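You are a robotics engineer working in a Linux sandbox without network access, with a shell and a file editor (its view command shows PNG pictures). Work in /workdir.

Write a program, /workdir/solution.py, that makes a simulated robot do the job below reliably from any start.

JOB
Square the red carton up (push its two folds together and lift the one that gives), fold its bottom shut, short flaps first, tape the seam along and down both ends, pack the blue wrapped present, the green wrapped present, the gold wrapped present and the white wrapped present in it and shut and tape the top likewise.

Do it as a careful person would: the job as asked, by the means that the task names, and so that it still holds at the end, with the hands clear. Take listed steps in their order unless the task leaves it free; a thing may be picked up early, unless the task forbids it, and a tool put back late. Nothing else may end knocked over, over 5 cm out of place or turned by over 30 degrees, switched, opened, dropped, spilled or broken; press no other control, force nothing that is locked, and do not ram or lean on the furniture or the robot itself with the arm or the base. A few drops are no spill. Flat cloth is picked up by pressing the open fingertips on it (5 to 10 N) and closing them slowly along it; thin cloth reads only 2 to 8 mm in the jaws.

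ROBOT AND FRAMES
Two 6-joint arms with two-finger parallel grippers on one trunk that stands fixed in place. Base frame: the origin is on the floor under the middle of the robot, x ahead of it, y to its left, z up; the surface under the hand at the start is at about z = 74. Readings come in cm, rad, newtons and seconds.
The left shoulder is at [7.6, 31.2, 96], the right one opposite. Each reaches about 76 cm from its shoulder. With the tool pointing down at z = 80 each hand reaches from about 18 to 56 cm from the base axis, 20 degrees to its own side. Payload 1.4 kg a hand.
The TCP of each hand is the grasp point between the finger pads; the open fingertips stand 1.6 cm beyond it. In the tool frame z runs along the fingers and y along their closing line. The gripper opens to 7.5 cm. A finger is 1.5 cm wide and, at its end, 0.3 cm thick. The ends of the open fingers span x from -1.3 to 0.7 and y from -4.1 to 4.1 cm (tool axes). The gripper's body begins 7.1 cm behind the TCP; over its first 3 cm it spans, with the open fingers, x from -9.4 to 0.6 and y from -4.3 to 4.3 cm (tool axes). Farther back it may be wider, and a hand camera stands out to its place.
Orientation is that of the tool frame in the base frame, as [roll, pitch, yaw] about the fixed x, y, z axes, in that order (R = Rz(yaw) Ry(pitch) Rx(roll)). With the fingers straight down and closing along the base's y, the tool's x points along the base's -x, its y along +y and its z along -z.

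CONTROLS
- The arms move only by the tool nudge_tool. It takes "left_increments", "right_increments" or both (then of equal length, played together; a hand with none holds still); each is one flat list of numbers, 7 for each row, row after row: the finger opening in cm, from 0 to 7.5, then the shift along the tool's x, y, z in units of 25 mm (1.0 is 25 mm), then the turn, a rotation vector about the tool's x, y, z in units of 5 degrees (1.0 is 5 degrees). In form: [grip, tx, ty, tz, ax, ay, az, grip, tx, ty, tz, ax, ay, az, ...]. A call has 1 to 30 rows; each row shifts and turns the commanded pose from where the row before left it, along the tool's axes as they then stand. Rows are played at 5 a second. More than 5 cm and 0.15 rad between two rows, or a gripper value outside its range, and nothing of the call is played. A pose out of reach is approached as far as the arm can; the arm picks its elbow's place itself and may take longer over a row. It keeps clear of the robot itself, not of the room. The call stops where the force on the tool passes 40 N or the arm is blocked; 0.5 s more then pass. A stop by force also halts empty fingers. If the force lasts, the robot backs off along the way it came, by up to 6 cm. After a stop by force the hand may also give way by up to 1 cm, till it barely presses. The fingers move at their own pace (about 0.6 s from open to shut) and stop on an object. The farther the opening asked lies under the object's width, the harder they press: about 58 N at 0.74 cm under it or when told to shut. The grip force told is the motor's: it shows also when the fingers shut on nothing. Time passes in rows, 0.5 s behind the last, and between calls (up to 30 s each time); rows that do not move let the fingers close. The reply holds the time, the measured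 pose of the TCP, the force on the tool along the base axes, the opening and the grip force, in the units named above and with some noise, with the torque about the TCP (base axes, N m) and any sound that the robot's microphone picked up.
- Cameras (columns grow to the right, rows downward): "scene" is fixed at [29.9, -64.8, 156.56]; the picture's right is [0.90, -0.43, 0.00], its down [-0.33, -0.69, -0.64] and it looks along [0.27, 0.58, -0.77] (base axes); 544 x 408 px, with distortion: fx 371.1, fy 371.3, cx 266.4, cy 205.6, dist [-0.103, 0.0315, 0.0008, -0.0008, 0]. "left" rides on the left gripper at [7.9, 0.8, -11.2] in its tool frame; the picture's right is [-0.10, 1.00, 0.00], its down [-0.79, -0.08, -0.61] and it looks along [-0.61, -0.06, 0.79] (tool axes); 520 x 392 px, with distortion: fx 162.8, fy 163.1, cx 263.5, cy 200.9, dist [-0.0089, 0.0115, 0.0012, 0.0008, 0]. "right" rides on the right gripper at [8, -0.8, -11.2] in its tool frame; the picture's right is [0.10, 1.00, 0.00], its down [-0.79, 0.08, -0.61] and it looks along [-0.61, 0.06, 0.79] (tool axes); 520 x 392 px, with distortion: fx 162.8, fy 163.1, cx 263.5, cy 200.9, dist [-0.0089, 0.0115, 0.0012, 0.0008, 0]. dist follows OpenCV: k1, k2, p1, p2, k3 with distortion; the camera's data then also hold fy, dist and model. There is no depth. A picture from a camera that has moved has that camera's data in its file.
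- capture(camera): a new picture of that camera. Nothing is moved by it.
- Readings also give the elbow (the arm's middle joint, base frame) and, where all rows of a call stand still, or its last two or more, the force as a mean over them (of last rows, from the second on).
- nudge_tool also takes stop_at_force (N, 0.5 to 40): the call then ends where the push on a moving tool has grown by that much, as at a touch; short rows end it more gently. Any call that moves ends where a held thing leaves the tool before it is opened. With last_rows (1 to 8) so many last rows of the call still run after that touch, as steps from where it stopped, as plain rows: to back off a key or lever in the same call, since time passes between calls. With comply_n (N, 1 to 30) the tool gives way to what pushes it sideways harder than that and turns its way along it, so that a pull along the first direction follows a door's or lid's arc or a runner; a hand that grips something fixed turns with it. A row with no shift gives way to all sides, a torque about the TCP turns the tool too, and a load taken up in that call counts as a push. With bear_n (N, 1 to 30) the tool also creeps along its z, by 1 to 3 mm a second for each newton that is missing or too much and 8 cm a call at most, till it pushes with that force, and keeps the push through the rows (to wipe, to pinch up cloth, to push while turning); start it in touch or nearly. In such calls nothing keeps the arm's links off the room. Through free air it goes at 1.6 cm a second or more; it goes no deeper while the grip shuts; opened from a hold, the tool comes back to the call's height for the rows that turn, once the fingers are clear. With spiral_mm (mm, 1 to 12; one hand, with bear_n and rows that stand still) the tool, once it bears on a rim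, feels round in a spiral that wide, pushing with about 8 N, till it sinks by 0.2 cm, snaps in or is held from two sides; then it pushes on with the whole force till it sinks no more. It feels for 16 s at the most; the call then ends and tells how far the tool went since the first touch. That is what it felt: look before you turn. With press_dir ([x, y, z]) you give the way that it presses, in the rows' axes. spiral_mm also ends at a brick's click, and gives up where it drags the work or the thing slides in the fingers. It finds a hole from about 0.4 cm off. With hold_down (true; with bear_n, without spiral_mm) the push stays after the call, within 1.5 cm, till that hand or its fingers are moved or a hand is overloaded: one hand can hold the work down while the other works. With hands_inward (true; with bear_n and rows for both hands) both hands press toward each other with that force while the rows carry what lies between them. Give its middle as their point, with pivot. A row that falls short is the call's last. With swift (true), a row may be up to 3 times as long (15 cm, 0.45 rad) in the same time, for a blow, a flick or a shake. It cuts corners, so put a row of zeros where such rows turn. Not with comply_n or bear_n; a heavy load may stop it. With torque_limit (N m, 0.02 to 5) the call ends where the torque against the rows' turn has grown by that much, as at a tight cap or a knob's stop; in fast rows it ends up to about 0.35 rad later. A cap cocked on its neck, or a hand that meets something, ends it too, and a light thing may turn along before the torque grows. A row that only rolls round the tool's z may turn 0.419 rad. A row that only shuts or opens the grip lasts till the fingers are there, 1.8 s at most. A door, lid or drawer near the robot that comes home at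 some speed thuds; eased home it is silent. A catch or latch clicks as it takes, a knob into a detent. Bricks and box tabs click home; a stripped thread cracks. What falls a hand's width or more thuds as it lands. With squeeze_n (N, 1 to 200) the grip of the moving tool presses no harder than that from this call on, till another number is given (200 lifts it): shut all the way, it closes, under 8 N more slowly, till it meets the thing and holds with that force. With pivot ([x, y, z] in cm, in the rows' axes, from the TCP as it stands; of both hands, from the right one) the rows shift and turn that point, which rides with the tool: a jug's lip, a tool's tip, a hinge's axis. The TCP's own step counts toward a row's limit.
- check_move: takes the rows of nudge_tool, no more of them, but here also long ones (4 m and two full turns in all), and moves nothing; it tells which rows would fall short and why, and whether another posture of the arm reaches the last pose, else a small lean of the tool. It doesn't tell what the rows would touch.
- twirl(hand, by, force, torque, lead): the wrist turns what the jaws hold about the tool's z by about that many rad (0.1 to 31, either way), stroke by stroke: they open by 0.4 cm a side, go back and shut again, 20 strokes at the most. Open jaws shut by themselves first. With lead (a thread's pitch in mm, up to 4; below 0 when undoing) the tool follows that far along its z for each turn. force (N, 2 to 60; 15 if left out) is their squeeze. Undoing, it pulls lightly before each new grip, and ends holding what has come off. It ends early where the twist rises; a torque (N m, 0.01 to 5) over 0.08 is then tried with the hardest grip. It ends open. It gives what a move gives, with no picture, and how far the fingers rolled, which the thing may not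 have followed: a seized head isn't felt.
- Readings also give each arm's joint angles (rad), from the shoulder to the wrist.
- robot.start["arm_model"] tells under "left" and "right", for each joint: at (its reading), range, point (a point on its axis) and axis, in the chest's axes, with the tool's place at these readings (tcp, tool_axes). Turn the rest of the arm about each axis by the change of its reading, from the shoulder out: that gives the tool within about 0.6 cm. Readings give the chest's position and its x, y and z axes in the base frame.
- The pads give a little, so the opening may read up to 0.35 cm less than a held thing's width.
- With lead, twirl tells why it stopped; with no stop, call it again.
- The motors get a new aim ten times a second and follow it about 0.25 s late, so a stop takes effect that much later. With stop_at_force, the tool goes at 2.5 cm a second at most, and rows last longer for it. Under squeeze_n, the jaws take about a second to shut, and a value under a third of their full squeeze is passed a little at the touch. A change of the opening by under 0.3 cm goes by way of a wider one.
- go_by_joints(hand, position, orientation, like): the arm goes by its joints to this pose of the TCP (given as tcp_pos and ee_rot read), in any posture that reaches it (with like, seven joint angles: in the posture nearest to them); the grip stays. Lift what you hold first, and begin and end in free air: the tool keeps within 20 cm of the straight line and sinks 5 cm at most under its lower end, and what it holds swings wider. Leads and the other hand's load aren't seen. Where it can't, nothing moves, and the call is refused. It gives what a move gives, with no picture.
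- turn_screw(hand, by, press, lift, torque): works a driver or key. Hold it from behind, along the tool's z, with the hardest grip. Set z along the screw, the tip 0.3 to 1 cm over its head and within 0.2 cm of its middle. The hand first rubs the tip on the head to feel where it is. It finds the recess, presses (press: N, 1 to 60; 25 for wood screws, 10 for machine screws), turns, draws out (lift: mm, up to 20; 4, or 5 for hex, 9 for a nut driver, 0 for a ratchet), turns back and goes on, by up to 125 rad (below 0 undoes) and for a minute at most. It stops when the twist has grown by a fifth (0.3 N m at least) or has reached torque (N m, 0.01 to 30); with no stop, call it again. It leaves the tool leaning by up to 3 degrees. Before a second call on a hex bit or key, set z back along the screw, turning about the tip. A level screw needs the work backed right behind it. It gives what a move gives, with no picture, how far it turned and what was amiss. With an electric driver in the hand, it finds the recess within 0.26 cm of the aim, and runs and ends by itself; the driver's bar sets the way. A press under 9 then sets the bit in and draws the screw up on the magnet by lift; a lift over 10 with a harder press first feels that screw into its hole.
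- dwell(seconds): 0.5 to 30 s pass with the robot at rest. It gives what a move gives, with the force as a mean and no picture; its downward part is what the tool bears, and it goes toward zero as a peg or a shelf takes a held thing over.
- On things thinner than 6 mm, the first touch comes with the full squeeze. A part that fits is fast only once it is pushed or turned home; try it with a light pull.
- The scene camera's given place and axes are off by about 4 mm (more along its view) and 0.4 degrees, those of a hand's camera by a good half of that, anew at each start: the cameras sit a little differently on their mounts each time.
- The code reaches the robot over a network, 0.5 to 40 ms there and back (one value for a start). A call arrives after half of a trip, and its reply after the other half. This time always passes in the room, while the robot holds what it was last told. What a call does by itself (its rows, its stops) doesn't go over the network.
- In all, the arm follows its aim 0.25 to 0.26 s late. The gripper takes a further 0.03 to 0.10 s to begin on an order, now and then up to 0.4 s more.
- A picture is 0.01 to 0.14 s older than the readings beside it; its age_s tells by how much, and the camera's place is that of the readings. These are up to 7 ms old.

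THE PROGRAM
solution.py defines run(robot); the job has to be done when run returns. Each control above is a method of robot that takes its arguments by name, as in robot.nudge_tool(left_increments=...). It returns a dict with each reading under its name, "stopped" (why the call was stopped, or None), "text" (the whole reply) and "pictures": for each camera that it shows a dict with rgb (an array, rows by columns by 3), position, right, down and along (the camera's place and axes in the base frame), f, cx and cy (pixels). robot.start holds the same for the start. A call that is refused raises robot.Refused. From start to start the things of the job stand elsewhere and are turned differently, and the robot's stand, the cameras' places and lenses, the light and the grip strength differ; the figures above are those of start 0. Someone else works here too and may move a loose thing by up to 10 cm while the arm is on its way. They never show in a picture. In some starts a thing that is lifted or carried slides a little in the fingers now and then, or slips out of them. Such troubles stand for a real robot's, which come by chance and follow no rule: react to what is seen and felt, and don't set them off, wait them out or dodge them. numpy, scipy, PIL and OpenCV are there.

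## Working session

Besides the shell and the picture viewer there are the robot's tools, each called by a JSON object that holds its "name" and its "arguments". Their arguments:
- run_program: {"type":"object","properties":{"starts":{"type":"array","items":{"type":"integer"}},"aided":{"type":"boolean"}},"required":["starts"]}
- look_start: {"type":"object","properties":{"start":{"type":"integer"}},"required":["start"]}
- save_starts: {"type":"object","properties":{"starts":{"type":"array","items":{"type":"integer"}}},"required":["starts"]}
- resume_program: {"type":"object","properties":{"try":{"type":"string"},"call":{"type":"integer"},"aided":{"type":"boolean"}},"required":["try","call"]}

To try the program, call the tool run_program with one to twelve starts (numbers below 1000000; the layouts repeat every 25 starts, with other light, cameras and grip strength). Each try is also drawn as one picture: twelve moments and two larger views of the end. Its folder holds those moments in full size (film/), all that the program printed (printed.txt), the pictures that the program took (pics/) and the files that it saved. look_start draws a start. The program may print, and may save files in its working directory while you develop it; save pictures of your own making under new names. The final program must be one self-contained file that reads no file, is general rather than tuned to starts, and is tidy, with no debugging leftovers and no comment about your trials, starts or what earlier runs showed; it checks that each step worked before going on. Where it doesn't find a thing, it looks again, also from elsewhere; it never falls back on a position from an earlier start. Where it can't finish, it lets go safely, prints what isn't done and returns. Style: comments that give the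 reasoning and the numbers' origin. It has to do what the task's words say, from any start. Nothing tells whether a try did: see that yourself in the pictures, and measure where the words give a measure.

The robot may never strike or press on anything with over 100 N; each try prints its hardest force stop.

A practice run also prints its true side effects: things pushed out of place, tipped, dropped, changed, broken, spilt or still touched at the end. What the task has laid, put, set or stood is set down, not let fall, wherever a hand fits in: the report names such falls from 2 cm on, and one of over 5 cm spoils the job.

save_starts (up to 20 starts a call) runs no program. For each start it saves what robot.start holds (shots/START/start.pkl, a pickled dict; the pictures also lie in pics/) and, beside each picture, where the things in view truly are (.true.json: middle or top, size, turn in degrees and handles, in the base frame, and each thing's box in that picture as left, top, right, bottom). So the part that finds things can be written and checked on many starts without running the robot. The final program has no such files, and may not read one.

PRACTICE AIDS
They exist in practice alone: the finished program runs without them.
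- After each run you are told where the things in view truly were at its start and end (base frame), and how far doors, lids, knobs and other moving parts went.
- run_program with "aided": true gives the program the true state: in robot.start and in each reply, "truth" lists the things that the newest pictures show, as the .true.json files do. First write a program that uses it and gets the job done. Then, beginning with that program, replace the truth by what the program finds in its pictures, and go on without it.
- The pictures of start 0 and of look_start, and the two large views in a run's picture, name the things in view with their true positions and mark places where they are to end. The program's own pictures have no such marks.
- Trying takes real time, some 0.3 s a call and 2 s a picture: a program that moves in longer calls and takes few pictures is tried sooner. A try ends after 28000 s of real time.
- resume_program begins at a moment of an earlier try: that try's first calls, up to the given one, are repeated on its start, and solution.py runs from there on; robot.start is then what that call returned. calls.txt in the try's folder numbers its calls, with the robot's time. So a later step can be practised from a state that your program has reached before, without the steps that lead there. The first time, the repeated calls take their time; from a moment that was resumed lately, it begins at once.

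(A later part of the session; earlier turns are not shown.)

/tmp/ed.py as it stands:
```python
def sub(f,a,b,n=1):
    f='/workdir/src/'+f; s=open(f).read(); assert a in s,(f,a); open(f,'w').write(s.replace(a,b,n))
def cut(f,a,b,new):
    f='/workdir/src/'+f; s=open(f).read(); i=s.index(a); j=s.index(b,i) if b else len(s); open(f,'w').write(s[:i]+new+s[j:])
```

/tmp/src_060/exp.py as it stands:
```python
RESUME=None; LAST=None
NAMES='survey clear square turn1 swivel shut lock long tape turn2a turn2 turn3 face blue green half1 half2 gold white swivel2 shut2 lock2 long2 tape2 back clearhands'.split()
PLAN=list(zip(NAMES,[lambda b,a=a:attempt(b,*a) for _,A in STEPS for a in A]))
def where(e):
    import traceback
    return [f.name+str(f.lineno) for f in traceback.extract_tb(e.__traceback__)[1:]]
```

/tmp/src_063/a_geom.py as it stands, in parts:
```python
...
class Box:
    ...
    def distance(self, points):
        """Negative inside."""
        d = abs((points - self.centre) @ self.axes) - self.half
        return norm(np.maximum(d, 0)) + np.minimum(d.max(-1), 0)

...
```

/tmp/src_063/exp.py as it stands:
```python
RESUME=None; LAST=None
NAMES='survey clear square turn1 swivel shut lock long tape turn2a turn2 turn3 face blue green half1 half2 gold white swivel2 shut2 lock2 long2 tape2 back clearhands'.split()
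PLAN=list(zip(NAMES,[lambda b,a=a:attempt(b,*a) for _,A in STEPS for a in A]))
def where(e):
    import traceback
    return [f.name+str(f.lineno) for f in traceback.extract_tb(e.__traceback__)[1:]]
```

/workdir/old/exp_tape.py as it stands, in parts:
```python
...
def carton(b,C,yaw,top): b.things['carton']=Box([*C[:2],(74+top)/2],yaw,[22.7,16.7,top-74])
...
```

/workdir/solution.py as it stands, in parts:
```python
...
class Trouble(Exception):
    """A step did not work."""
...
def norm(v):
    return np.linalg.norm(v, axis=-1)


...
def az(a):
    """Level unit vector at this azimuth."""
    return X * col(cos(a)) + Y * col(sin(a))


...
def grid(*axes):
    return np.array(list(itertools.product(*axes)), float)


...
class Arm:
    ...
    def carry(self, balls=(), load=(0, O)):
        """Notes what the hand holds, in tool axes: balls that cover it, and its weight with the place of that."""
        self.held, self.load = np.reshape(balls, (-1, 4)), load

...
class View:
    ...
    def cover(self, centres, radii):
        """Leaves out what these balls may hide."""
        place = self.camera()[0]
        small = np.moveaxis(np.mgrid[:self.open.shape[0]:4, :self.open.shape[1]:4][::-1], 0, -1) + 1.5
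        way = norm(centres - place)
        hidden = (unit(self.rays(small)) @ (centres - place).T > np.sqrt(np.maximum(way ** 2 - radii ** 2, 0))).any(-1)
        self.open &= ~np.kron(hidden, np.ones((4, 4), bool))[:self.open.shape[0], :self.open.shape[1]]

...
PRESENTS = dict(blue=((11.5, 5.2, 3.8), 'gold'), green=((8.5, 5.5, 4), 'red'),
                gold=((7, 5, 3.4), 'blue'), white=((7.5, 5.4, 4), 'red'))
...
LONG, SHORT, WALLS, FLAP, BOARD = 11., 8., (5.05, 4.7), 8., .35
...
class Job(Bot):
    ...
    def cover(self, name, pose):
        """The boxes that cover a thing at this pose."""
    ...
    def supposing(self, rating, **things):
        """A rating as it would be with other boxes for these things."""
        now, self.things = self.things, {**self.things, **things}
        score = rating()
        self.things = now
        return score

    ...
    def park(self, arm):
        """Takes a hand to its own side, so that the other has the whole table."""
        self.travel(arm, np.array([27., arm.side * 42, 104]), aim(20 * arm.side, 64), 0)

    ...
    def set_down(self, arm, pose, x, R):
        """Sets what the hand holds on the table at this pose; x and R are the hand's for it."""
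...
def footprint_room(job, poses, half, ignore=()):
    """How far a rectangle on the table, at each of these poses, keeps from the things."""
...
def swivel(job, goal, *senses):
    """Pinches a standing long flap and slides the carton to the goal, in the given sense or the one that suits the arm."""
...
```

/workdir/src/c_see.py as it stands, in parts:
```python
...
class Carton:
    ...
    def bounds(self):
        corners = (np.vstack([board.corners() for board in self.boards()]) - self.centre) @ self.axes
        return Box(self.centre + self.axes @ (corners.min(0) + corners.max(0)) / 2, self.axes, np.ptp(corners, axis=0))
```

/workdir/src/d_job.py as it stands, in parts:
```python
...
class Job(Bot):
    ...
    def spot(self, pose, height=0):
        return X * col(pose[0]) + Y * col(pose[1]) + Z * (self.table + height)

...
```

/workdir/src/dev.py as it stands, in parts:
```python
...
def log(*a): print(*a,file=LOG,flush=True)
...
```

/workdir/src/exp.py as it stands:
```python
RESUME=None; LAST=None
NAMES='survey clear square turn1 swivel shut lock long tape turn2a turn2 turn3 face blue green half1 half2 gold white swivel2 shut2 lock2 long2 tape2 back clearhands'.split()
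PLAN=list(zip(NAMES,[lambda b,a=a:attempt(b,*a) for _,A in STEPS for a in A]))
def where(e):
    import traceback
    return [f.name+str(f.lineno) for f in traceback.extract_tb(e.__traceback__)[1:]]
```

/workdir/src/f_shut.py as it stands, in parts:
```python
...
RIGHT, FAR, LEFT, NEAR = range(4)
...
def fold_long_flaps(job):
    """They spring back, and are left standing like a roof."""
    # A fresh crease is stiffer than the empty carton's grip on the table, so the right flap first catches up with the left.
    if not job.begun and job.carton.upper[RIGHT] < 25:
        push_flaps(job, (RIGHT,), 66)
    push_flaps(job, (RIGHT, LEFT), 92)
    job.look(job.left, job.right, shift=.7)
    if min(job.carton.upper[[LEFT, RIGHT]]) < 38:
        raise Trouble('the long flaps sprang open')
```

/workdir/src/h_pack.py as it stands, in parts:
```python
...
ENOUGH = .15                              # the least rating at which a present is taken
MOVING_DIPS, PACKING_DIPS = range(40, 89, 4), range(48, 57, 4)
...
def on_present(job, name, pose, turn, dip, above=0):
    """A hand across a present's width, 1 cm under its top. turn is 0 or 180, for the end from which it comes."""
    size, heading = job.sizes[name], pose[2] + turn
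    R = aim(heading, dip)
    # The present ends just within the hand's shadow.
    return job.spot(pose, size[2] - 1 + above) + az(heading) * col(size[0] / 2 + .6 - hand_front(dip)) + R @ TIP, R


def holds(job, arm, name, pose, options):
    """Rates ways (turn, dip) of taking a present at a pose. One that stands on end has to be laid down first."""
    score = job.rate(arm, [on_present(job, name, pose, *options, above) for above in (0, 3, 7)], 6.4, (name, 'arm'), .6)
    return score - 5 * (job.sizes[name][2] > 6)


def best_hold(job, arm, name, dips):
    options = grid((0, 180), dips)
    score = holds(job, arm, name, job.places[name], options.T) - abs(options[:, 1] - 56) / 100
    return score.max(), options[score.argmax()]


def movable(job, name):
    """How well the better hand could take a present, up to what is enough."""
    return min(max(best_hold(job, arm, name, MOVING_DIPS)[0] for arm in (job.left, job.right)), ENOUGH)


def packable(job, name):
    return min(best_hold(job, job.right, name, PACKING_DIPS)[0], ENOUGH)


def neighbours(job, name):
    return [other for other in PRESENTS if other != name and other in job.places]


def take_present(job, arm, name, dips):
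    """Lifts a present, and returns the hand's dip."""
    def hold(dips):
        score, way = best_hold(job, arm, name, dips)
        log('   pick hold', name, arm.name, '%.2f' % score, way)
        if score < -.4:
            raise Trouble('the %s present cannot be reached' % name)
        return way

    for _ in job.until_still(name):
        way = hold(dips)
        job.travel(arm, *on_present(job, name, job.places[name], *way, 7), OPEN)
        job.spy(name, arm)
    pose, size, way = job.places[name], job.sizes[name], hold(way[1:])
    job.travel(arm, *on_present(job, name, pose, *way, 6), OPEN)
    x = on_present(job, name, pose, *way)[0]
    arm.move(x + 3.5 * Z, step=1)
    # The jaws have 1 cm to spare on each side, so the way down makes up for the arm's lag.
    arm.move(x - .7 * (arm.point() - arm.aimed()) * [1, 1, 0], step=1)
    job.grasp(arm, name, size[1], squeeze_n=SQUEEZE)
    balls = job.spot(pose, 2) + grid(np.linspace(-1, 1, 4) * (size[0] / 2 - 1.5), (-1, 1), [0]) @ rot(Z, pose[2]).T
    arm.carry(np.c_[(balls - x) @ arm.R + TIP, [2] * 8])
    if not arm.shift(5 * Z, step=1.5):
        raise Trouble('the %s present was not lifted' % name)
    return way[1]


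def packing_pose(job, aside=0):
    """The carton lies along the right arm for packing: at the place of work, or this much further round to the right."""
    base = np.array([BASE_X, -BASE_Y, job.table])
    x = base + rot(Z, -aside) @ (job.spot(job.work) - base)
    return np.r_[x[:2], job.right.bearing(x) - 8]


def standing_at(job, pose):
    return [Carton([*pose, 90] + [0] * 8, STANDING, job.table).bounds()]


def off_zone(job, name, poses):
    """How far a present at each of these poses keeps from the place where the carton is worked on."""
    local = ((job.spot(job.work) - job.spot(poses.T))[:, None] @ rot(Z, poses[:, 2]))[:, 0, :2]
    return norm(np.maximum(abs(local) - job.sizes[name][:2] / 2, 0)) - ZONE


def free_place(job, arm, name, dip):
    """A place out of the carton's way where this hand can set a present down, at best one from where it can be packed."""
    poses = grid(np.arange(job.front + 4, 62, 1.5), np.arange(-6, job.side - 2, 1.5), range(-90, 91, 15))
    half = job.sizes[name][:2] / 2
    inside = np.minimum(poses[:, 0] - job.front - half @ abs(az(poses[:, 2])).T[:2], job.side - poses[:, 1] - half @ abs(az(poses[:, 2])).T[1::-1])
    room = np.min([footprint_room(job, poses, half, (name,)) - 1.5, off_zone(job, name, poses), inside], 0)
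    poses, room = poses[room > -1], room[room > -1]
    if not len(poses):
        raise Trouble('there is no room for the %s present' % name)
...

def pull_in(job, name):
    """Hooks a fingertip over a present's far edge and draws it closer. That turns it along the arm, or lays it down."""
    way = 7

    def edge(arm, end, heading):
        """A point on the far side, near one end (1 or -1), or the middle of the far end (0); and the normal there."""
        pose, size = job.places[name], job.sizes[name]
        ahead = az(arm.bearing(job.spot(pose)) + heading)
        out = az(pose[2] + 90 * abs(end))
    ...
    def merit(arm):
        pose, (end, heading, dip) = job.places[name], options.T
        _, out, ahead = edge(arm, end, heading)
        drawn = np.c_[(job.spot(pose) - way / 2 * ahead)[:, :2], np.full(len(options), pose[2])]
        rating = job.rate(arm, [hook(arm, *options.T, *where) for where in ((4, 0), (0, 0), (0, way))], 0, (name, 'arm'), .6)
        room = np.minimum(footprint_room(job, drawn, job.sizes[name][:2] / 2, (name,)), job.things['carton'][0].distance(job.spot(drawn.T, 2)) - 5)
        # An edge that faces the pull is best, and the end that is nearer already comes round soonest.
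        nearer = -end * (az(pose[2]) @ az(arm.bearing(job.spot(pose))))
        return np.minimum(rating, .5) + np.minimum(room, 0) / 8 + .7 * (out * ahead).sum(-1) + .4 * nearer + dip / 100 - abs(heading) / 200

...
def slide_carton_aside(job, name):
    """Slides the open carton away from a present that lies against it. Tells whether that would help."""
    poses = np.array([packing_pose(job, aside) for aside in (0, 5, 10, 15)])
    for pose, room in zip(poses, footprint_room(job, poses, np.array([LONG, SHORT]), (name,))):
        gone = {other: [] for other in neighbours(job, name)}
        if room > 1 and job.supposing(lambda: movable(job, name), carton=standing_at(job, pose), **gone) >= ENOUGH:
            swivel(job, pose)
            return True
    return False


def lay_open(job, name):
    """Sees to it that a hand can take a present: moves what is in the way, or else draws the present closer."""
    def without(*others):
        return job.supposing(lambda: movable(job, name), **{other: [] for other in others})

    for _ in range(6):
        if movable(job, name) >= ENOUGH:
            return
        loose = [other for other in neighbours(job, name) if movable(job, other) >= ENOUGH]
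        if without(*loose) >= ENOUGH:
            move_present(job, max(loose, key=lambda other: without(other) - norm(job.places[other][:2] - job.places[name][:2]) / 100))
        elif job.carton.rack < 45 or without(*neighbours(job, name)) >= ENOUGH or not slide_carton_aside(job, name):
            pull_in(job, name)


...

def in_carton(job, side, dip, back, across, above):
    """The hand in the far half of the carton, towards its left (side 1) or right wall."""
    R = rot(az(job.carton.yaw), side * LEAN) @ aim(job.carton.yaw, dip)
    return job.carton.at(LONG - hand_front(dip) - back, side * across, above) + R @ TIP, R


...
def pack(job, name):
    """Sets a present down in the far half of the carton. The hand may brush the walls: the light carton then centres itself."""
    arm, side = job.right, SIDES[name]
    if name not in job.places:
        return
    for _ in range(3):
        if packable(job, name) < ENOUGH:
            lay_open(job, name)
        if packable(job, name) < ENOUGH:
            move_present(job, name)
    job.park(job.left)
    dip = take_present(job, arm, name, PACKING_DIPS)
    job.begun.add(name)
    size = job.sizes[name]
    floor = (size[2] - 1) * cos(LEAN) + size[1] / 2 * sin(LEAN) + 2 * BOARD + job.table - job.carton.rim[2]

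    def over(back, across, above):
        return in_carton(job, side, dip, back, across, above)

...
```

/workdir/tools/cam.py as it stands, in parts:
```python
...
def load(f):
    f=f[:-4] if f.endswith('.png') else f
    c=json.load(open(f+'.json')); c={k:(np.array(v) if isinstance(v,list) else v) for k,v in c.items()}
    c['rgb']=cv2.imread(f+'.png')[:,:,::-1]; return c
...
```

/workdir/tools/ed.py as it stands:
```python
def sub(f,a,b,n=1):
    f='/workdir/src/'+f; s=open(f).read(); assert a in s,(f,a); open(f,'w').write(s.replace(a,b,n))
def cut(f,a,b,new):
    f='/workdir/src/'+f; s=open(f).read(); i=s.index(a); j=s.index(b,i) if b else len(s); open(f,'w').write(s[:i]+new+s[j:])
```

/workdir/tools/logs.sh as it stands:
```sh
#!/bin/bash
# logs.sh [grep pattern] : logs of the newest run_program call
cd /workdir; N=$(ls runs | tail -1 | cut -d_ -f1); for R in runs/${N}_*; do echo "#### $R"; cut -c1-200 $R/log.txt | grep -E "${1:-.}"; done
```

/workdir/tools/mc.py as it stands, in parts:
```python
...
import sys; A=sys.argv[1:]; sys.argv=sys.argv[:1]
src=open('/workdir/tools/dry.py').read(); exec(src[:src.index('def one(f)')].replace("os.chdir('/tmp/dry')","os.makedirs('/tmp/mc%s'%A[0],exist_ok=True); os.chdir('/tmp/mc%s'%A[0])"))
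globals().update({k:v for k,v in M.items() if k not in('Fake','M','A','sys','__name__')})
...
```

```bash
cd /workdir && awk '/#### 14/{f=1} /#### 15/{f=0} f' /tmp/mc12/log.txt | cut -c1-250 | grep -v hover | head -40;  awk '/#### 14/{f=1} /#### 15/{f=0} f' /tmp/mc12/log.txt | tail -1; python3 - <<'EOF'
import pickle,numpy as np
np.set_printoptions(precision=1,suppress=True)
d=pickle.load(open('/workdir/runs/063_start114/marks.pkl','rb'))['clear'][1]['job']
print(d['places'],d['front'],d['side'],d['work'])
EOF
grep -E "pick (place|hook)|took|pulled|==" runs/063_start114/log.txt | cut -c1-110 | grep -vE "== (square|turn|swi|shut|lock|long|tape|half|back|clearh)"
```

```text
#### 14
   pick hold blue left 1.00 [ 0. 56.]
   pick hold blue left 1.00 [ 0. 56.]
6 took blue gap 5.20 52.5,5.7,13.9  
   pick place blue 0.96 0.60 [52.33  6.    0.  ] 10
   pick hook left 1.53 [ -1. -30.  38.]
18 pulled 64.6,12.2,28.9  
   pick hold blue left 1.00 [ 0. 56.]
   pick hold blue left 1.00 [ 0. 56.]
24 took blue gap 5.20 52.3,6.0,0.0  
   pick place blue 0.01 -0.30 [ 58.33   4.5  -60.  ] 71
   pick hold blue left 0.57 [ 0. 56.]
   pick hold blue left 0.57 [ 0. 56.]
36 took blue gap 5.20 58.3,4.5,-60.0  
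   pick place blue 0.06 -0.30 [ 58.33   4.5  -60.  ] 71
   pick hold blue left 0.57 [ 0. 56.]
   pick hold blue left 0.57 [ 0. 56.]
48 took blue gap 5.20 58.3,4.5,-60.0  
   pick place blue 0.06 -0.30 [ 58.33   4.5  -60.  ] 71
   pick hold blue left 0.57 [ 0. 56.]
   pick hold blue left 0.57 [ 0. 56.]
60 took blue gap 5.20 58.3,4.5,-60.0  
   pick place blue 0.06 -0.30 [ 58.33   4.5  -60.  ] 71
   pick hold blue left 0.57 [ 0. 56.]
   pick hold blue left 0.57 [ 0. 56.]
72 took blue gap 5.20 58.3,4.5,-60.0  
   pick place blue 0.06 -0.30 [ 58.33   4.5  -60.  ] 71
   pick hold blue left 0.89 [ 0. 52.]
   pick hold blue left 0.89 [ 0. 52.]
88 took blue gap 5.20 58.3,4.5,-60.0  
   pick place blue 0.16 -0.30 [ 59.83   3.   -15.  ] 74
   pick hold blue left 0.92 [ 0. 48.]
   pick hold blue left 0.92 [ 0. 48.]
100 took blue gap 5.20 59.8,3.0,-15.0  
   pick place blue 0.16 -0.30 [ 59.83   0.   -45.  ] 68
   pick hold blue left 0.84 [ 0. 40.]
   pick hold blue left 0.84 [ 0. 40.]
112 took blue gap 5.20 59.8,0.0,-45.0  
   pick place blue 0.30 -0.30 [ 59.83   0.   -45.  ] 26
   pick hold blue right -2.66 [ 0. 48.]
places {'leaflet': array([ 81.35, -15.95,  -8.25]), 'gun': array([ 50.41, -57.28,  -6.5 ]), 'blue': array([ 59.83,   0.  , -45.  ]), 'green': array([ 41.13,  13.7 , 101.  ]), 'gold': array([64.56, 12.17, 28.89]), 'white': array([ 50.83,  14.85, 169.9 ])} [ 45.11 -13.39  12.5 ]
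{'leaflet': array([ 81.3, -16. ,  -8.2]), 'gun': array([ 50.4, -57.3,  -6.5]), 'blue': array([52.5,  5.7, 13.9]), 'green': array([ 41.1,  13.7, 101. ]), 'gold': array([66. ,  8.5, 52.8]), 'white': array([ 50.8,  14.8, 169.9])} 34.83206482765342 23.6 [ 44.8 -13.  -35. ]
== survey 0 t0
== clear 11 t11
18 took blue gap 5.20 53.4,5.6,12.8 T 51.8,5.8,75.9/12 t0 T 48.0,-19.5,74.7/-80 r2 
   pick place blue 0.96 0.60 [52.33  6.    0.  ]
   pick hook left 0.88 [ -1. -30.  38.]
34 pulled 62.3,12.6,44.8 T 61.6,13.1,75.7/45 t0 T 48.0,-19.5,74.7/-80 r2 
   pick hook left 1.28 [-1.  0. 54.]
41 pulled 59.6,14.4,100.2 T 58.2,15.4,75.7/9 t0 T 48.0,-19.5,74.7/-80 r2 
53 took gold gap 4.98 58.8,15.0,9.1 T 58.3,15.2,75.7/9 t0 T 48.0,-19.5,74.7/-80 r2 
   pick place gold 0.63 0.60 [38.83  4.5  15.  ]
191 took gun gap 2.18 50.5,-58.1,-5.6 T 50.0,-57.1,76.9/-7 t0 T 43.8,-12.6,87.1/146 r- bb53 fb53 lb88 rb88
203 took gun gap 2.18 45.8,-60.1,39.5 T 45.6,-59.7,76.9/40 t0 T 43.8,-12.6,87.1/146 r- bb53 fb53 lb88 rb88
== face 319 t568
== blue 333 t586
344 took blue gap 5.20 51.1,6.3,-1.5 T 50.3,6.6,75.9/0 t0 T 44.6,-12.5,79.2/16 r90 fb90 lb90 rb90
== green 360 t630
370 took green gap 5.48 41.0,13.8,100.1 T 40.6,14.2,76.0/101 t0 T 44.6,-12.5,79.2/16 r90 lb90
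== gold 414 t708
421 took gold gap 4.98 38.8,4.8,15.2 T 38.1,4.8,75.7/16 t0 T 45.0,-12.4,79.2/-165 r90 bb90 lb90
== white 437 t748
444 took white gap 5.38 49.9,14.6,-9.1 T 49.7,15.0,76.0/171 t0 T 45.0,-12.0,79.2/-164 r90 bb90 fb90 lb90
   pick place white 1.20 0.60 [49.33 15.   30.  ]
457 took white gap 5.40 50.1,15.7,27.6 T 48.9,15.6,76.0/-150 t0 T 45.0,-12.0,79.2/-164 r90 bb90 lb90
548 took gun gap 2.18 45.6,-60.6,38.5 T 45.4,-59.8,76.9/39 t0 T 44.0,-12.7,79.2/147 r- bt53 ft53 lt88 rt88
631 took gun gap 2.18 45.4,-61.0,38.5 T 45.2,-60.6,76.9/39 t0 T 44.0,-12.5,79.2/147 r90 bt90 fb90 ft90 lt90 rt
== end 639 t1105
```

```bash
cd /workdir && cat > /tmp/e.py <<'EOF'
import sys; sys.path.insert(0,'/workdir/tools')
from ed import *
cut('h_pack.py','def free_place','def pull_in','''def in_turn(job, name, rating):
    """A rating as it will be at this present's turn: beside the carton, and with those before it packed."""
    return job.supposing(rating, carton=standing_at(job, packing_pose(job)), **{other: [] for other in earlier(job, name)})


def astray(job, name):
    """Whether a present lies in the carton's way, or would be out of reach behind it."""
    return off_zone(job, name, job.places[name][None])[0] < -1.2 or in_turn(job, name, lambda: max(
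        best_hold(job, job.left, name, MOVING_DIPS)[0], packable(job, name))) < ENOUGH


def free_place(job, arm, name, dip):
    """A place out of the carton's way where this hand can set a present down, at best one from where it can be packed."""
    poses = grid(np.arange(job.front + 4, 62, 1.5), np.arange(-6, job.side - 2, 1.5), range(-90, 91, 15))
    half = job.sizes[name][:2] / 2
    inside = np.minimum(poses[:, 0] - job.front - half @ abs(az(poses[:, 2])).T[:2], job.side - poses[:, 1] - half @ abs(az(poses[:, 2])).T[1::-1])
    room = np.min([footprint_room(job, poses, half, (name,)) - 1.5, off_zone(job, name, poses), inside], 0)
    poses, room = poses[room > -1], room[room > -1]
    if not len(poses):
        raise Trouble('there is no room for the %s present' % name)
    score = np.min([holds(job, arm, name, poses.T, (0, dip)), .4 + room / 3, np.full(len(poses), .6)], 0)
    later = in_turn(job, name, lambda: np.clip(holds(job, job.right, name, poses.T, (0, 52)), -.3, .6)
                    + np.clip(np.maximum(*[holds(job, hand, name, poses.T, (0, 52)) for hand in (job.left, job.right)]), -.3, .3))
    score = score + np.where(score > 0, later, -1) - norm(poses[:, :2] - job.places[name][:2]) / 150
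    waiting = [other for other in neighbours(job, name) if job.carton.rack < 45 and astray(job, other)]

    def ease():
        return (sum(3 * max(movable(job, other), -.3) for other in waiting) + sum(in_turn(job, other, lambda: (
            3 * max(movable(job, other), -.3) + max(packable(job, other), -.3) / 2)) for other in earlier(job, name)))

    # The best places are tried in turn for how much they would hinder the hands at presents that are taken before.
    unhindered, tried = job.supposing(ease, **{name: []}), np.zeros(len(poses), bool)
    for _ in range(40):
        best = score.argmax()
        if not tried[best]:
            alike = ~tried & (norm(poses[:, :2] - poses[best, :2]) < 1.6) & (abs(poses[:, 2] - poses[best, 2]) < 20)
            score[alike] -= unhindered - job.supposing(ease, **{name: job.cover(name, poses[best])})
            tried |= alike
    best = np.argmax(score - 9 * ~tried)
    log('   pick place', name, '%.2f' % score[best], '%.2f' % later[best], poses[best], tried.sum())
    return poses[best]


''')
sub('h_pack.py','def take_present','''def earlier(job, name):
    return [other for other in itertools.takewhile(name.__ne__, PRESENTS) if other in job.places]


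def take_present''')
cut('h_pack.py','def lay_open','def in_carton','''def better_hand(job, name):
    """The hand to move a present with, and its dip."""
    arm = max(job.left, job.right, key=lambda arm: best_hold(job, arm, name, MOVING_DIPS)[0] + .25 * arm.side)
    return arm, best_hold(job, arm, name, MOVING_DIPS)[1][1]


def obstacle(job, name):
    """A present that keeps the hands from this one, and that can be set down where it does not."""
    loose = [other for other in neighbours(job, name) if movable(job, other) >= ENOUGH]
    for other in sorted(loose, key=lambda other: norm(job.places[other][:2] - job.places[name][:2])):
        def free(boxes):
            return job.supposing(lambda: movable(job, name), **{**{one: [] for one in loose}, other: boxes}) >= ENOUGH

        arm, dip = better_hand(job, other)
        if free([]) and not free(job.things[other]) and free(job.cover(other, free_place(job, arm, other, dip))):
            return other


def lay_open(job, name):
    """Sees to it that a hand can take a present: moves what is in the way, or else draws the present closer."""
    for _ in range(6):
        if movable(job, name) >= ENOUGH:
            return
        other = obstacle(job, name)
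        if other:
            move_present(job, other)
        elif job.carton.rack < 45 or not slide_carton_aside(job, name):
            pull_in(job, name)


def move_present(job, name):
    arm = better_hand(job, name)[0]
    job.park(job.other(arm))
    dip = take_present(job, arm, name, MOVING_DIPS)
    held = arm.held
    arm.carry()
    pose = free_place(job, arm, name, dip)
    arm.carry(held)
    job.set_down(arm, pose, *on_present(job, name, pose, 0, dip))


def clear_table(job):
    # The presents that can be taken go first, which may free the others.
    for last in (False, False, True):
        for name in sorted(PRESENTS, key=lambda name: -job.places[name][1]):
            if astray(job, name) and (last or movable(job, name) >= ENOUGH):
                lay_open(job, name)
                if astray(job, name):
                    move_present(job, name)


''')
cut('h_pack.py','''    poses = np.array([packing_pose(job, aside) for aside''','def better_hand','''    def free(carton):
        return job.supposing(lambda: movable(job, name), carton=carton, **{other: [] for other in neighbours(job, name)}) >= ENOUGH

    poses = np.array([packing_pose(job, aside) for aside in (0, 5, 10, 15)])
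    for pose, room in zip(poses, footprint_room(job, poses, np.array([LONG, SHORT]), (name,))):
        if room > 1 and not free(job.things['carton']) and free(standing_at(job, pose)):
            swivel(job, pose)
            return True
    return False


''')
EOF
python3 /tmp/e.py; cat > tools/mc.sh <<'EOF'
#!/bin/bash
# mc.sh seed n mode
cd /workdir; cat src/[a-z]_*.py src/dev.py src/exp.py > solution.py; export OMP_NUM_THREADS=1 OPENBLAS_NUM_THREADS=1
(tools/mc.py $1 $2 $3 > /tmp/a.txt 2>&1 & tools/mc.py $(($1+$2)) $2 $3 > /tmp/b.txt 2>&1; wait); cat /tmp/a.txt /tmp/b.txt > /tmp/mc.txt
echo "ok $(grep -c ' ok ' /tmp/mc.txt) of $(wc -l < /tmp/mc.txt), slides $(grep -c ' S ' /tmp/mc.txt)"; grep -vE '^[0-9]+ L[0-9]+ ok [^<]*$' /tmp/mc.txt | sed 's/the //g; s/present //g' | cut -c1-170
EOF
chmod +x tools/mc.sh; tools/mc.sh 0 12 none; cut -d' ' -f2,4- /tmp/mc.txt | tr '\n' ';'; tools/mc.sh 24 48 move
```

```text
ok 24 of 24, slides 0
L0 P P | b b gr gr go go w w 6s;L1 b w | b gr go go w 3s;L2 go b | b gr go w w 4s;L3 b | b gr go go w w 4s;L4 P | b b gr gr go go w w 5s;L5 b go | b gr go w w 5s;L6 b go P | b gr gr go w w 5s;L7 b | b gr go go w w 4s;L8 b | b gr gr go w w 4s;L9 | b gr gr go go w w 5s;L10 | b b gr gr go go w w 5s;L11 b gr P | b gr go go w w 5s;L12 P | b gr go w 4s;L13 b | b gr go go w 4s;L14 b P P | b gr go go w w 5s;L15 | b gr gr go go w w 5s;L16 P | b gr go go w w 6s;L17 P P go | b b gr go w w 5s;L18 go b | b gr gr go w w 4s;L19 go b | b gr go w w 4s;L20 b | b gr go go w 3s;L21 | b gr gr go w w 4s;L22 b | b gr gr go go w w 6s;L23 | b gr go go w 3s;ok 95 of 96, slides 11
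42 L18 FAIL go b | ! b b b <blue cannot be reached> b b b <blue cannot be reached> 4s
```

```bash
cd /workdir && awk '/#### 42/{f=1} /#### 43/{f=0} f' /tmp/mc24/log.txt | cut -c1-250 | grep -E "moved|place" | cut -c1-330 | head -7; awk '/#### 42/{f=1} /#### 43/{f=0} f' /tmp/mc24/log.txt | tail -1 | sed 's/array//g'; grep ' S ' /tmp/mc.txt | head -12; tools/mc.sh 200 50 slip
```

```text
   pick place gold 1.32 0.90 [50.04 13.5  30.  ] 12
   pick place blue 0.96 0.82 [ 51.54   4.5  -15.  ] 3
moved blue [60.01  3.19 -6.42] [11.5  5.2  3.8]
RETRY moved
   pick place blue 0.59 0.00 [ 59.04   1.5  -30.  ] 11
   pick place blue 0.60 0.00 [ 59.04   1.5  -30.  ] 11
   pick place blue 0.60 0.00 [ 59.04   1.5  -30.  ] 11
places {'leaflet': ([ 76.42, -37.97,   0.5 ]), 'gun': ([ 44.62, -58.87,   6.1 ]), 'blue': ([ 59.04,   1.5 , -30.  ]), 'green': ([ 41.74,  10.77, 104.6 ]), 'gold': ([50.04, 13.5 , 30.  ]), 'white': ([59.76, 11.65, 39.6 ])} [ 44.34 -12.72  12.05]
30 L6 ok b go P | ! S b gr gr go w w 5s
34 L10 ok | ! S b gr gr go go w w 6s
68 L20 ok b | b ! gr S go go w 3s
74 L2 ok go b | ! S b gr go w w 5s
75 L3 ok b | b gr ! P S go w w 5s
77 L5 ok b go | ! S b b gr go w w 6s
84 L12 ok P | b gr ! S go w 3s
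104 L8 ok b | b gr gr ! S go w w 4s
112 L16 ok P | ! S b gr go go w w 5s
114 L18 ok go b | ! S b b gr go w w 4s
116 L20 ok ! b | b gr S go go w 3s
ok 98 of 100, slides 13
201 L9 FAIL | b ! P P P P P P <green cannot be reached> P P P P P P <green cannot be reached> 5s
258 L18 FAIL ! b | b b b <blue cannot be reached> b b b <blue cannot be reached> b b b <blue cannot be reached> 5s
```

```bash
cd /workdir && awk '/#### 201/{f=1} /#### 202/{f=0} f' /tmp/mc200/log.txt | cut -c1-250 | grep -E "moved|place|hook|pulled" | cut -c1-330 | head -7; awk '/#### 201/{f=1} /#### 202/{f=0} f' /tmp/mc200/log.txt | tail -1 | sed 's/array//g';  awk '/#### 258/{f=1} /#### 259/{f=0} f' /tmp/mc250/log.txt | cut -c1-250 | grep -E "moved|place|hook|pulled|hold" | cut -c1-330 | head -12; awk '/#### 258/{f=1} /#### 259/{f=0} f' /tmp/mc250/log.txt | tail -1 | sed 's/array//g'
```

```text
moved green [28.78 28.09 89.45] [4.  5.5 8.5]
RETRY moved
   pick hook left 1.76 [ 1. 20. 66.]
35 pulled 22.5,28.2,179.5  
   pick hook right 1.57 [-1.  0. 50.]
42 pulled 20.5,25.7,144.0  
   pick hook right 1.78 [-1. 10. 62.]
places {'leaflet': ([ 72.57, -12.22,  -2.4 ]), 'gun': ([ 42.28, -35.43, -14.35]), 'green': ([ 21.04,   0.9 , -88.39]), 'gold': ([54.27, 26.5 , 15.05]), 'white': ([ 57.87,  16.8 , 169.9 ])} [ 40.67 -13.32  21.04]
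moved gold [ 52.1    7.71 -14.06] [7.  3.4 5. ]
RETRY moved
   pick hold blue left 1.00 [180.  56.]
   pick hold blue left 1.00 [180.  56.]
   pick place blue -0.01 0.00 [50.04 15.   15.  ] 2
   pick hold blue left 0.38 [ 0. 52.]
   pick hold blue left 0.38 [ 0. 52.]
   pick place blue 0.09 0.00 [50.04 15.   15.  ] 2
   pick hold blue left 0.38 [ 0. 52.]
   pick hold blue left 0.38 [ 0. 52.]
   pick place blue 0.09 0.00 [50.04 15.   15.  ] 2
   pick hold blue left 0.38 [ 0. 52.]
places {'leaflet': ([ 76.42, -37.97,   0.5 ]), 'gun': ([ 44.62, -58.87,   6.1 ]), 'blue': ([50.04, 15.  , 15.  ]), 'green': ([ 41.74,  10.77, 104.6 ]), 'gold': ([ 52.1 ,   7.71, -14.06]), 'white': ([59.76, 11.65, 39.6 ])} [ 43.82 -12.49  16.23]
```

```bash
cd /workdir && cat > /tmp/e.py <<'EOF'
import sys; sys.path.insert(0,'/workdir/tools')
from ed import *
cut('h_pack.py','''    later = in_turn(job, name, lambda: np.clip(holds''','''    score = score + np.where''','''
    def rated(hand, most):
        return np.clip(holds(job, hand, name, poses.T, (0, 52)), -.3, most)

    # Second best is a place from where it can be moved again, or packed once its neighbours are.
    alone = {other: [] for other in neighbours(job, name)}
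    later = in_turn(job, name, lambda: rated(job.right, .6) + np.maximum(rated(job.left, .3), rated(job.right, .3))
                    + job.supposing(lambda: rated(job.right, .2), **alone))
''')
sub('h_pack.py','def obstacle(job, name):','def obstacle(job, name, rating=movable):')
sub('h_pack.py','job.supposing(lambda: movable(job, name), **{**{one','job.supposing(lambda: rating(job, name), **{**{one')
sub('h_pack.py','''    for _ in range(3):
        if packable(job, name) < ENOUGH:
            lay_open(job, name)
        if packable(job, name) < ENOUGH:
            move_present(job, name)
''','''    for again in range(4):
        if packable(job, name) < ENOUGH:
            lay_open(job, name)
        if packable(job, name) < ENOUGH:
            move_present(job, again and obstacle(job, name, packable) or name)
''')
sub('h_pack.py','''        drawn = np.c_[(job.spot(pose) - way / 2 * ahead)''','''        drawn = np.c_[(job.spot(pose) - max(way / 2, .7 * job.sizes[name][2]) * ahead)''')
sub('h_pack.py','''        room = np.minimum(footprint_room(job, drawn, job.sizes[name][:2] / 2, (name,)), job.things['carton'][0].distance(job.spot(drawn.T, 2)) - 5)
''','''        room = np.min([footprint_room(job, drawn, job.sizes[name][:2] / 2, (name,)), job.carton.bounds().distance(job.spot(drawn.T, 2)) - 5,
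                       3 * (drawn[:, 0] - job.front - 3), 3 * (job.side - drawn[:, 1] - 3)], 0)
''')
EOF
python3 /tmp/e.py; tools/mc.sh 0 12 none;  tools/mc.sh 24 48 move; tools/mc.sh 200 50 slip
```

```text
ok 24 of 24, slides 0
ok 95 of 96, slides 11
42 L18 FAIL go b | ! b b b b <blue cannot be reached> b b b b <blue cannot be reached> 4s
Still running in the background as job /tmp/bash_jobs.1000/dafc5abbca45 (pid 13469).
```

```bash
cd /workdir && tail -3 /tmp/bash_jobs.1000/dafc5abbca45/stdout; cat > /tmp/e.py <<'EOF'
import sys; sys.path.insert(0,'/workdir/tools')
from ed import *
sub('h_pack.py','''            lay_open(job, name)
        if packable(job, name) < ENOUGH:
            move_present(job, again''','''            (pull_in if again == 2 else lay_open)(job, name)
        if packable(job, name) < ENOUGH:
            move_present(job, again''')
EOF
python3 /tmp/e.py; sed -i "1s/.*/RESUME=('063_start120','long'); LAST='long'/" src/exp.py; tools/mk.sh
```

```text
42 L18 FAIL go b | ! b b b b <blue cannot be reached> b b b b <blue cannot be reached> 4s
ok 99 of 100, slides 13
258 L18 FAIL ! b | b b b b <blue cannot be reached> b b b b <blue cannot be reached> b b b b <blue cannot be reached> 7s
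resume at call 143
dry ok sim 31 cpu 4.8
   pick __init__ right 1.00 [70. 20. 35.]
   pick __init__ left 0.65 [70. 20. 35.]
   pick __init__ right 1.00 [70. 20. 35.]
   pick __init__ left 1.00 [70. 20. 35.]
```

{"name": "resume_program", "arguments": {"try": "063_start120", "call": 143, "aided": true}}

```text
start 120: the program ran to its end; ended at 362 s after 30 calls; force stops 0; side effects: none; picture: runs/064_start120/film.png
truly, at the start (base frame, cm): red carton middle [50.0, -25.4, 74.2], turned -82.0 degrees; wrapped present middle [36.3, -3.8, 75.9], turned -25.0 degrees; red carton inside top [45.6, -26.0, 82.3], turned -82.0 degrees; wrapped present middle [37.4, 7.4, 76.0], turned 32.0 degrees; wrapped present middle [48.6, 0.0, 75.7], turned 151.0 degrees; wrapped present middle [60.1, -0.9, 76.0], turned -8.0 degrees; red carton left bottom flap middle [40.9, -23.6, 74.8], turned to 0.0 degrees (shut 90.0, open 0.0); red carton front bottom flap middle [41.0, -26.6, 74.2], turned to 0.0 degrees (shut 90.0, open 0.0); red carton left wall middle [49.6, -22.4, 74.8], turned to 2.0 degrees (shut 90.0, open 0.0); red carton back bottom flap middle [43.1, -42.4, 75.1], turned to 0.0 degrees (shut 90.0, open 0.0); kettle switch middle [63.8, 41.3, 85.8], turned to 0.0 degrees (shut 0.0, open 14.0); red carton right bottom flap middle [43.9, -45.4, 74.5], turned to -0.0 degrees (shut 90.0, open 0.0); red carton left top flap middle [58.3, -21.2, 74.8], turned to 0.0 degrees (shut 90.0, open 0.0); red carton back wall middle [52.2, -41.2, 75.1], turned to 178.0 degrees (shut 90.0, open 0.0); red carton front top flap middle [59.1, -24.1, 74.2], turned to 0.0 degrees (shut 90.0, open 0.0); mug middle [60.5, 65.0, 86.7], turned -150.0 degrees
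truly, at the end (base frame, cm): red carton middle [44.7, -8.9, 87.1], turned 147.0 degrees; wrapped present middle [28.6, -2.0, 75.9], turned 46.0 degrees; red carton front bottom flap middle [42.9, -11.6, 94.7], turned to 52.9 degrees (shut 90.0, open 0.0); red carton back bottom flap middle [37.5, -19.8, 94.7], turned to 53.2 degrees (shut 90.0, open 0.0); red carton left bottom flap middle [46.2, -19.6, 92.0], turned to 87.7 degrees (shut 90.0, open 0.0); red carton back wall middle [35.7, -22.6, 87.1], turned to 90.5 degrees (shut 90.0, open 0.0); red carton right wall middle [30.8, -9.7, 87.1], turned to 89.5 degrees (shut 90.0, open 0.0); red carton left wall middle [49.6, -21.8, 87.1], turned to 89.5 degrees (shut 90.0, open 0.0); red carton back top flap middle [35.7, -22.5, 78.0], turned to 0.5 degrees (shut 90.0, open 0.0); red carton right top flap middle [30.8, -9.6, 78.4], turned to -0.1 degrees (shut 90.0, open 0.0); red carton left top flap middle [49.5, -21.8, 78.4], turned to 1.1 degrees (shut 90.0, open 0.0); carton leaflet middle [80.6, -23.0, 87.3], turned -91.0 degrees
truly, parts that move: red carton left bottom flap turns from 90 (shut) to 0 (open) degrees: 0 at the start, 0 to 121 on the way, 87.7 at the end; red carton front bottom flap turns from 90 (shut) to 0 (open) degrees: 0 at the start, 0 to 90.3 on the way, 52.9 at the end; red carton left wall turns from 90 (shut) to 0 (open) degrees: 2 at the start, 2 to 135 on the way, 89.5 at the end; red carton back bottom flap turns from 90 (shut) to 0 (open) degrees: 0 at the start, -0.2 to 90.3 on the way, 53.2 at the end; kettle switch turns from 0 (shut) to 14 (open) degrees: 0 at the start, 0 to 0 on the way, 0 at the end; red carton right bottom flap turns from 90 (shut) to 0 (open) degrees: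 -0 at the start, -0 to 135.3 on the way, 83 at the end; red carton left top flap turns from 90 (shut) to 0 (open) degrees: 0 at the start, 0 to 1.5 on the way, 1.1 at the end; red carton back wall turns from 90 (shut) to 0 (open) degrees: 178 at the start, 45 to 178 on the way, 90.5 at the end
```

```bash
cd /workdir && tools/logs.sh | cut -c1-150
```

```text
#### runs/064_start120
== long 143 t274
   pick __init__ right 1.00 [70. 20. 35.]
   pick __init__ left 0.65 [70. 20. 35.]
148 see 40.2,-15.6,87.0/-34 r87 f0,85,36,85 q0.77 l 0.0,0.4,0.7,-2.2,-2.5,-0.4 r 0.3,0.1,-0.2,0.1,0.5,-1.0 T 39.8,-15.8,87.1/147 r88 fb37 lb88 
      r th 0 got 1 r 6.4 M 36/1
150 T 39.7,-16.0,87.1/147 r88 bb3 fb36 lb88
      r th 9 got 9 r 6.3 M 36/10
151 T 39.8,-16.1,87.1/147 r88 bb10 fb33 lb87
      r th 28 got 27 r 6.3 M 36/32
152 T 40.0,-15.9,87.1/147 r90 bb25 fb28 lb85
      r th 47 got 42 r 6.8 M 32/60
153 T 40.8,-15.3,87.1/147 r90 bb33 fb29 ft7 lb85
      r th 66 got 70 r 5.9 M 60/28
154 T 40.0,-16.1,87.1/148 r89 bb70 bt5 fb29 lb88
   pick __init__ right 1.00 [70. 20. 35.]
   pick __init__ left 1.00 [70. 20. 35.]
161 see 40.5,-15.5,87.0/-34 r89 f42,85,29,85 q0.79 l -0.2,0.3,0.7,-2.4,-1.9,-0.7 r 0.2,0.2,-0.2,0.1,0.3,-0.9 T 40.2,-15.8,87.1/147 r89 bb42 fb29 lb87 
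      r th 39 got 42 r 6.1 M 36/2
      l th 36 got 38 r 6.7 M 36/8
163 T 40.2,-15.8,87.1/147 r89 bb42 fb37 lb87
      r th 46 got 50 r 5.9 M 36/11
      l th 44 got 47 r 6.7 M 36/21
164 T 40.2,-15.8,87.1/147 r89 bb50 fb46 lb87
      r th 58 got 63 r 5.8 M 36/12
      l th 56 got 60 r 6.6 M 36/31
165 T 40.2,-15.8,87.1/147 r89 bb63 fb59 lb88
      r th 69 got 72 r 5.8 M 31/27
      l th 68 got 67 r 6.5 M 31/34
166 T 40.2,-15.8,87.1/147 r89 bb72 fb67 lb88
      r th 81 got 83 r 5.4 M 31/27
      l th 80 got 81 r 5.7 M 35/34
167 T 40.2,-15.8,87.1/147 r89 bb84 fb83 lb89
      r th 92 got 91 r 5.4 M 31/36
      l th 92 got 89 r 5.2 M 34/35
168 T 40.2,-15.8,87.1/147 r89 bb90 fb90 lb90
173 see 40.6,-15.4,87.0/-33 r89 f53,85,51,85 q0.75 l -0.2,0.1,0.7,-2.8,-1.7,-0.8 r 0.2,0.2,-0.2,0.1,0.1,-0.9 T 40.2,-15.8,87.1/147 r90 bb53 fb53 lb88 
== tape 173 t362
```

```bash
cd /workdir && cat > /tmp/e.py <<'EOF'
import sys; sys.path.insert(0,'/workdir/tools')
from ed import *
sub('f_shut.py','''    # A fresh crease is stiffer than the empty carton's grip on the table, so the right flap first catches up with the left.
    if not job.begun and job.carton.upper[RIGHT] < 25:
''','''    # Where the empty carton has slid away from the right hand, only the left flap is folded, and the right one has to catch up.
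    if job.carton.upper[RIGHT] < 28 and job.carton.upper[LEFT] > 46:
''')
EOF
python3 /tmp/e.py; sed -i "1s/.*/RESUME=('063_start113','blue'); LAST='green'/" src/exp.py; tools/mk.sh | head -3
```

```text
resume at call 320
dry ok sim 59 cpu 2.1
   pick hold blue right 0.96 [ 0. 52.]
```

{"name": "resume_program", "arguments": {"try": "063_start113", "call": 320, "aided": true}}

```text
start 113: the program ran to its end; ended at 748 s after 97 calls; force stops 0; side effects: none; picture: runs/065_start113/film.png
truly, at the start (base frame, cm): wrapped present middle [41.9, 3.3, 75.9], turned -7.0 degrees; red carton inside top [42.3, -13.9, 82.3], turned -84.0 degrees; wrapped present middle [38.7, 16.1, 76.0], turned 124.0 degrees; wrapped present middle [63.2, 6.8, 75.7], turned -67.0 degrees; wrapped present middle [53.8, 6.9, 76.0], turned -3.0 degrees; red carton left bottom flap middle [37.7, -11.4, 74.8], turned to 0.0 degrees (shut 90.0, open 0.0); red carton front bottom flap middle [37.7, -14.4, 74.2], turned to 0.0 degrees (shut 90.0, open 0.0); red carton back bottom flap middle [39.4, -30.3, 75.1], turned to 0.0 degrees (shut 90.0, open 0.0); red carton left wall middle [46.4, -10.4, 74.8], turned to 2.0 degrees (shut 90.0, open 0.0); red carton back wall middle [48.5, -29.3, 75.1], turned to 178.0 degrees (shut 90.0, open 0.0); red carton left top flap middle [55.1, -9.5, 74.8], turned to 0.0 degrees (shut 90.0, open 0.0); red carton front top flap middle [55.8, -12.5, 74.2], turned to 0.0 degrees (shut 90.0, open 0.0); red carton back top flap middle [57.5, -28.4, 75.1], turned to 0.0 degrees (shut 90.0, open 0.0)
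truly, at the end (base frame, cm): red carton middle [39.2, -4.1, 79.3], turned 18.0 degrees; wrapped present middle [46.9, -15.2, 76.6], turned -160.0 degrees; wrapped present middle [45.8, -6.8, 76.7], turned 17.0 degrees; wrapped present middle [63.2, 6.8, 75.7], turned -67.0 degrees; wrapped present middle [53.9, 6.9, 76.0], turned -3.0 degrees; red carton front top flap middle [39.2, -4.2, 88.4], turned to 1.2 degrees (shut 90.0, open 0.0); red carton right top flap middle [52.2, -8.5, 88.0], turned to 0.0 degrees (shut 90.0, open 0.0); red carton back top flap middle [44.0, -19.7, 88.4], turned to 1.1 degrees (shut 90.0, open 0.0); red carton left top flap middle [31.0, -15.4, 88.0], turned to 0.2 degrees (shut 90.0, open 0.0); red carton right wall middle [52.2, -8.5, 79.3], turned to 90.7 degrees (shut 90.0, open 0.0); red carton back wall middle [44.0, -19.8, 79.2], turned to 89.3 degrees (shut 90.0, open 0.0); red carton right bottom flap middle [48.3, -9.7, 74.6], turned to 89.8 degrees (shut 90.0, open 0.0); red carton front bottom flap middle [40.4, -8.0, 74.2], turned to 90.1 degrees (shut 90.0, open 0.0); red carton left wall middle [30.9, -15.4, 79.3], turned to 90.7 degrees (shut 90.0, open 0.0); red carton back bottom flap middle [42.7, -15.9, 74.2], turned to 89.9 degrees (shut 90.0, open 0.0); carton leaflet middle [83.4, -9.6, 87.3], turned -78.0 degrees
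truly, parts that move: red carton left bottom flap turns from 90 (shut) to 0 (open) degrees: 0 at the start, 0 to 125.9 on the way, 89.9 at the end; red carton front bottom flap turns from 90 (shut) to 0 (open) degrees: 0 at the start, 0 to 90.3 on the way, 90.1 at the end; red carton back bottom flap turns from 90 (shut) to 0 (open) degrees: 0 at the start, -0.3 to 90.3 on the way, 89.9 at the end; red carton left wall turns from 90 (shut) to 0 (open) degrees: 2 at the start, 2 to 135 on the way, 90.7 at the end; red carton back wall turns from 90 (shut) to 0 (open) degrees: 178 at the start, 45 to 178 on the way, 89.3 at the end; red carton left top flap turns from 90 (shut) to 0 (open) degrees: 0 at the start, 0 to 0.2 on the way, 0.2 at the end; red carton front top flap turns from 90 (shut) to 0 (open) degrees: 0 at the start, -0.1 to 8.1 on the way, 1.2 at the end; red carton back top flap turns from 90 (shut) to 0 (open) degrees: 0 at the start, -1.3 to 7.1 on the way, 1.1 at the end
```

```bash
cd /workdir && tools/logs.sh | grep -v " down " | cut -c1-220
```

```text
#### runs/065_start113
== blue 320 t590
   pick hold blue right 0.96 [ 0. 52.]
   find blue 46.2,11.6,59.4 0.72
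   pick hold blue right 0.96 [ 0. 52.]
327 took blue gap 5.20 46.2,11.6,59.4 T 46.4,11.4,75.9/60 t0 T -/- r91 bb90 fb90 lb90
   !! 329 ['stopped in row 8 (right hand): the held thing left the tool; the commanded pose is now the measured one']
330 RETRY the blue present has slipped from the hand ['pack2210', 'travel409', 'play309'] T -/- r91 bb90 fb90 lb90
338 see 41.5,-12.6,79.2/17 r90 f0,0,0,0 q0.75 l -0.7,0.1,-0.3,-1.5,2.6,-1.8 r -0.2,-0.2,-0.6,-0.3,0.9,1.9 T 41.5,-12.0,79.2/18 r91 bb90 fb90 lb90 
   inside blue 0 184 189
   pick hover left 1.00 [46.]
   find blue 58.2,7.9,8.1 0.06 71.2,7.7,10.3 0.08 56.4,29.0,149.7 0.00 66.4,-4.7,11.6 0.28 56.4,2.2,124.2 0.70 49.2,13.2,35.8 0.70
   pick hook left 1.97 [ -1. -10.  66.]
   find blue 54.4,11.4,156.5 0.29 53.1,11.9,158.2 0.55 49.2,14.1,68.7 0.74
   pick hook left 1.73 [ -1. -20.  66.]
   find blue 53.4,10.5,153.1 0.22 52.8,11.7,143.1 0.52 49.2,14.3,63.4 0.60
   find blue 45.0,22.4,139.2 0.66 44.1,22.5,139.8 0.33 42.6,23.4,46.9 0.47
355 pulled 45.0,22.4,139.2 T 45.6,22.8,75.9/140 t0 T 41.5,-12.0,79.2/18 r91 bb90 fb90 rb90
   pick hold blue left 1.00 [180.  56.]
   find blue 45.0,22.6,137.2 0.76 44.0,23.5,135.2 0.31 45.0,22.7,138.2 0.32
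   pick hold blue left 1.00 [180.  56.]
362 took blue gap 5.20 45.0,22.6,137.2 T 45.6,22.8,75.9/140 t0 T 41.5,-12.0,79.2/18 r91 fb90 rb90
   pick place blue 1.41 1.10 [46.95 12.   60.  ] 9
   pick hold blue right 0.96 [ 0. 52.]
   find blue 47.1,13.2,62.1 0.66 46.1,11.8,62.9 0.32 46.7,12.6,69.7 0.15
   pick hold blue right 0.90 [ 0. 52.]
375 took blue gap 5.20 47.1,13.2,62.1 T 47.3,12.9,75.9/-116 t0 T -/18 r91 fb90
379 see 41.0,-12.3,79.2/16 r91 f0,0,0,0 q0.57 r -0.1,-0.7,-0.5,-2.0,1.2,1.9 T 41.5,-12.0,79.2/18 r91 bb90 fb90 rb90 
389 packed T 46.6,-14.9,76.6/-160 t0 T 41.6,-12.2,79.2/18 r91 bb90 fb90 rb90
   inside blue 166 177 189
== green 391 t704
   pick hold green right 0.22 [ 0. 48.]
   find green 45.1,1.0,12.2 0.00
   pick hover right 0.96 [56.]
   find green 37.8,16.2,119.2 0.40 50.4,-25.0,89.7 0.00
   pick hold green right 0.44 [ 0. 48.]
401 took green gap 5.52 37.8,16.2,119.2 T 38.1,15.8,76.0/121 t0 T -/18 r91 fb90
405 see 41.1,-12.6,79.2/17 r90 f0,0,0,0 q0.66 r -0.1,-0.6,-0.7,-1.9,0.3,1.7 T 41.6,-12.2,79.2/18 r91 fb90 rb90 
415 packed T 45.8,-6.8,76.7/17 t0 T 41.6,-11.9,79.2/18 r91 fb90 rb90
   inside green 81 135 135
== half1 417 t748
```

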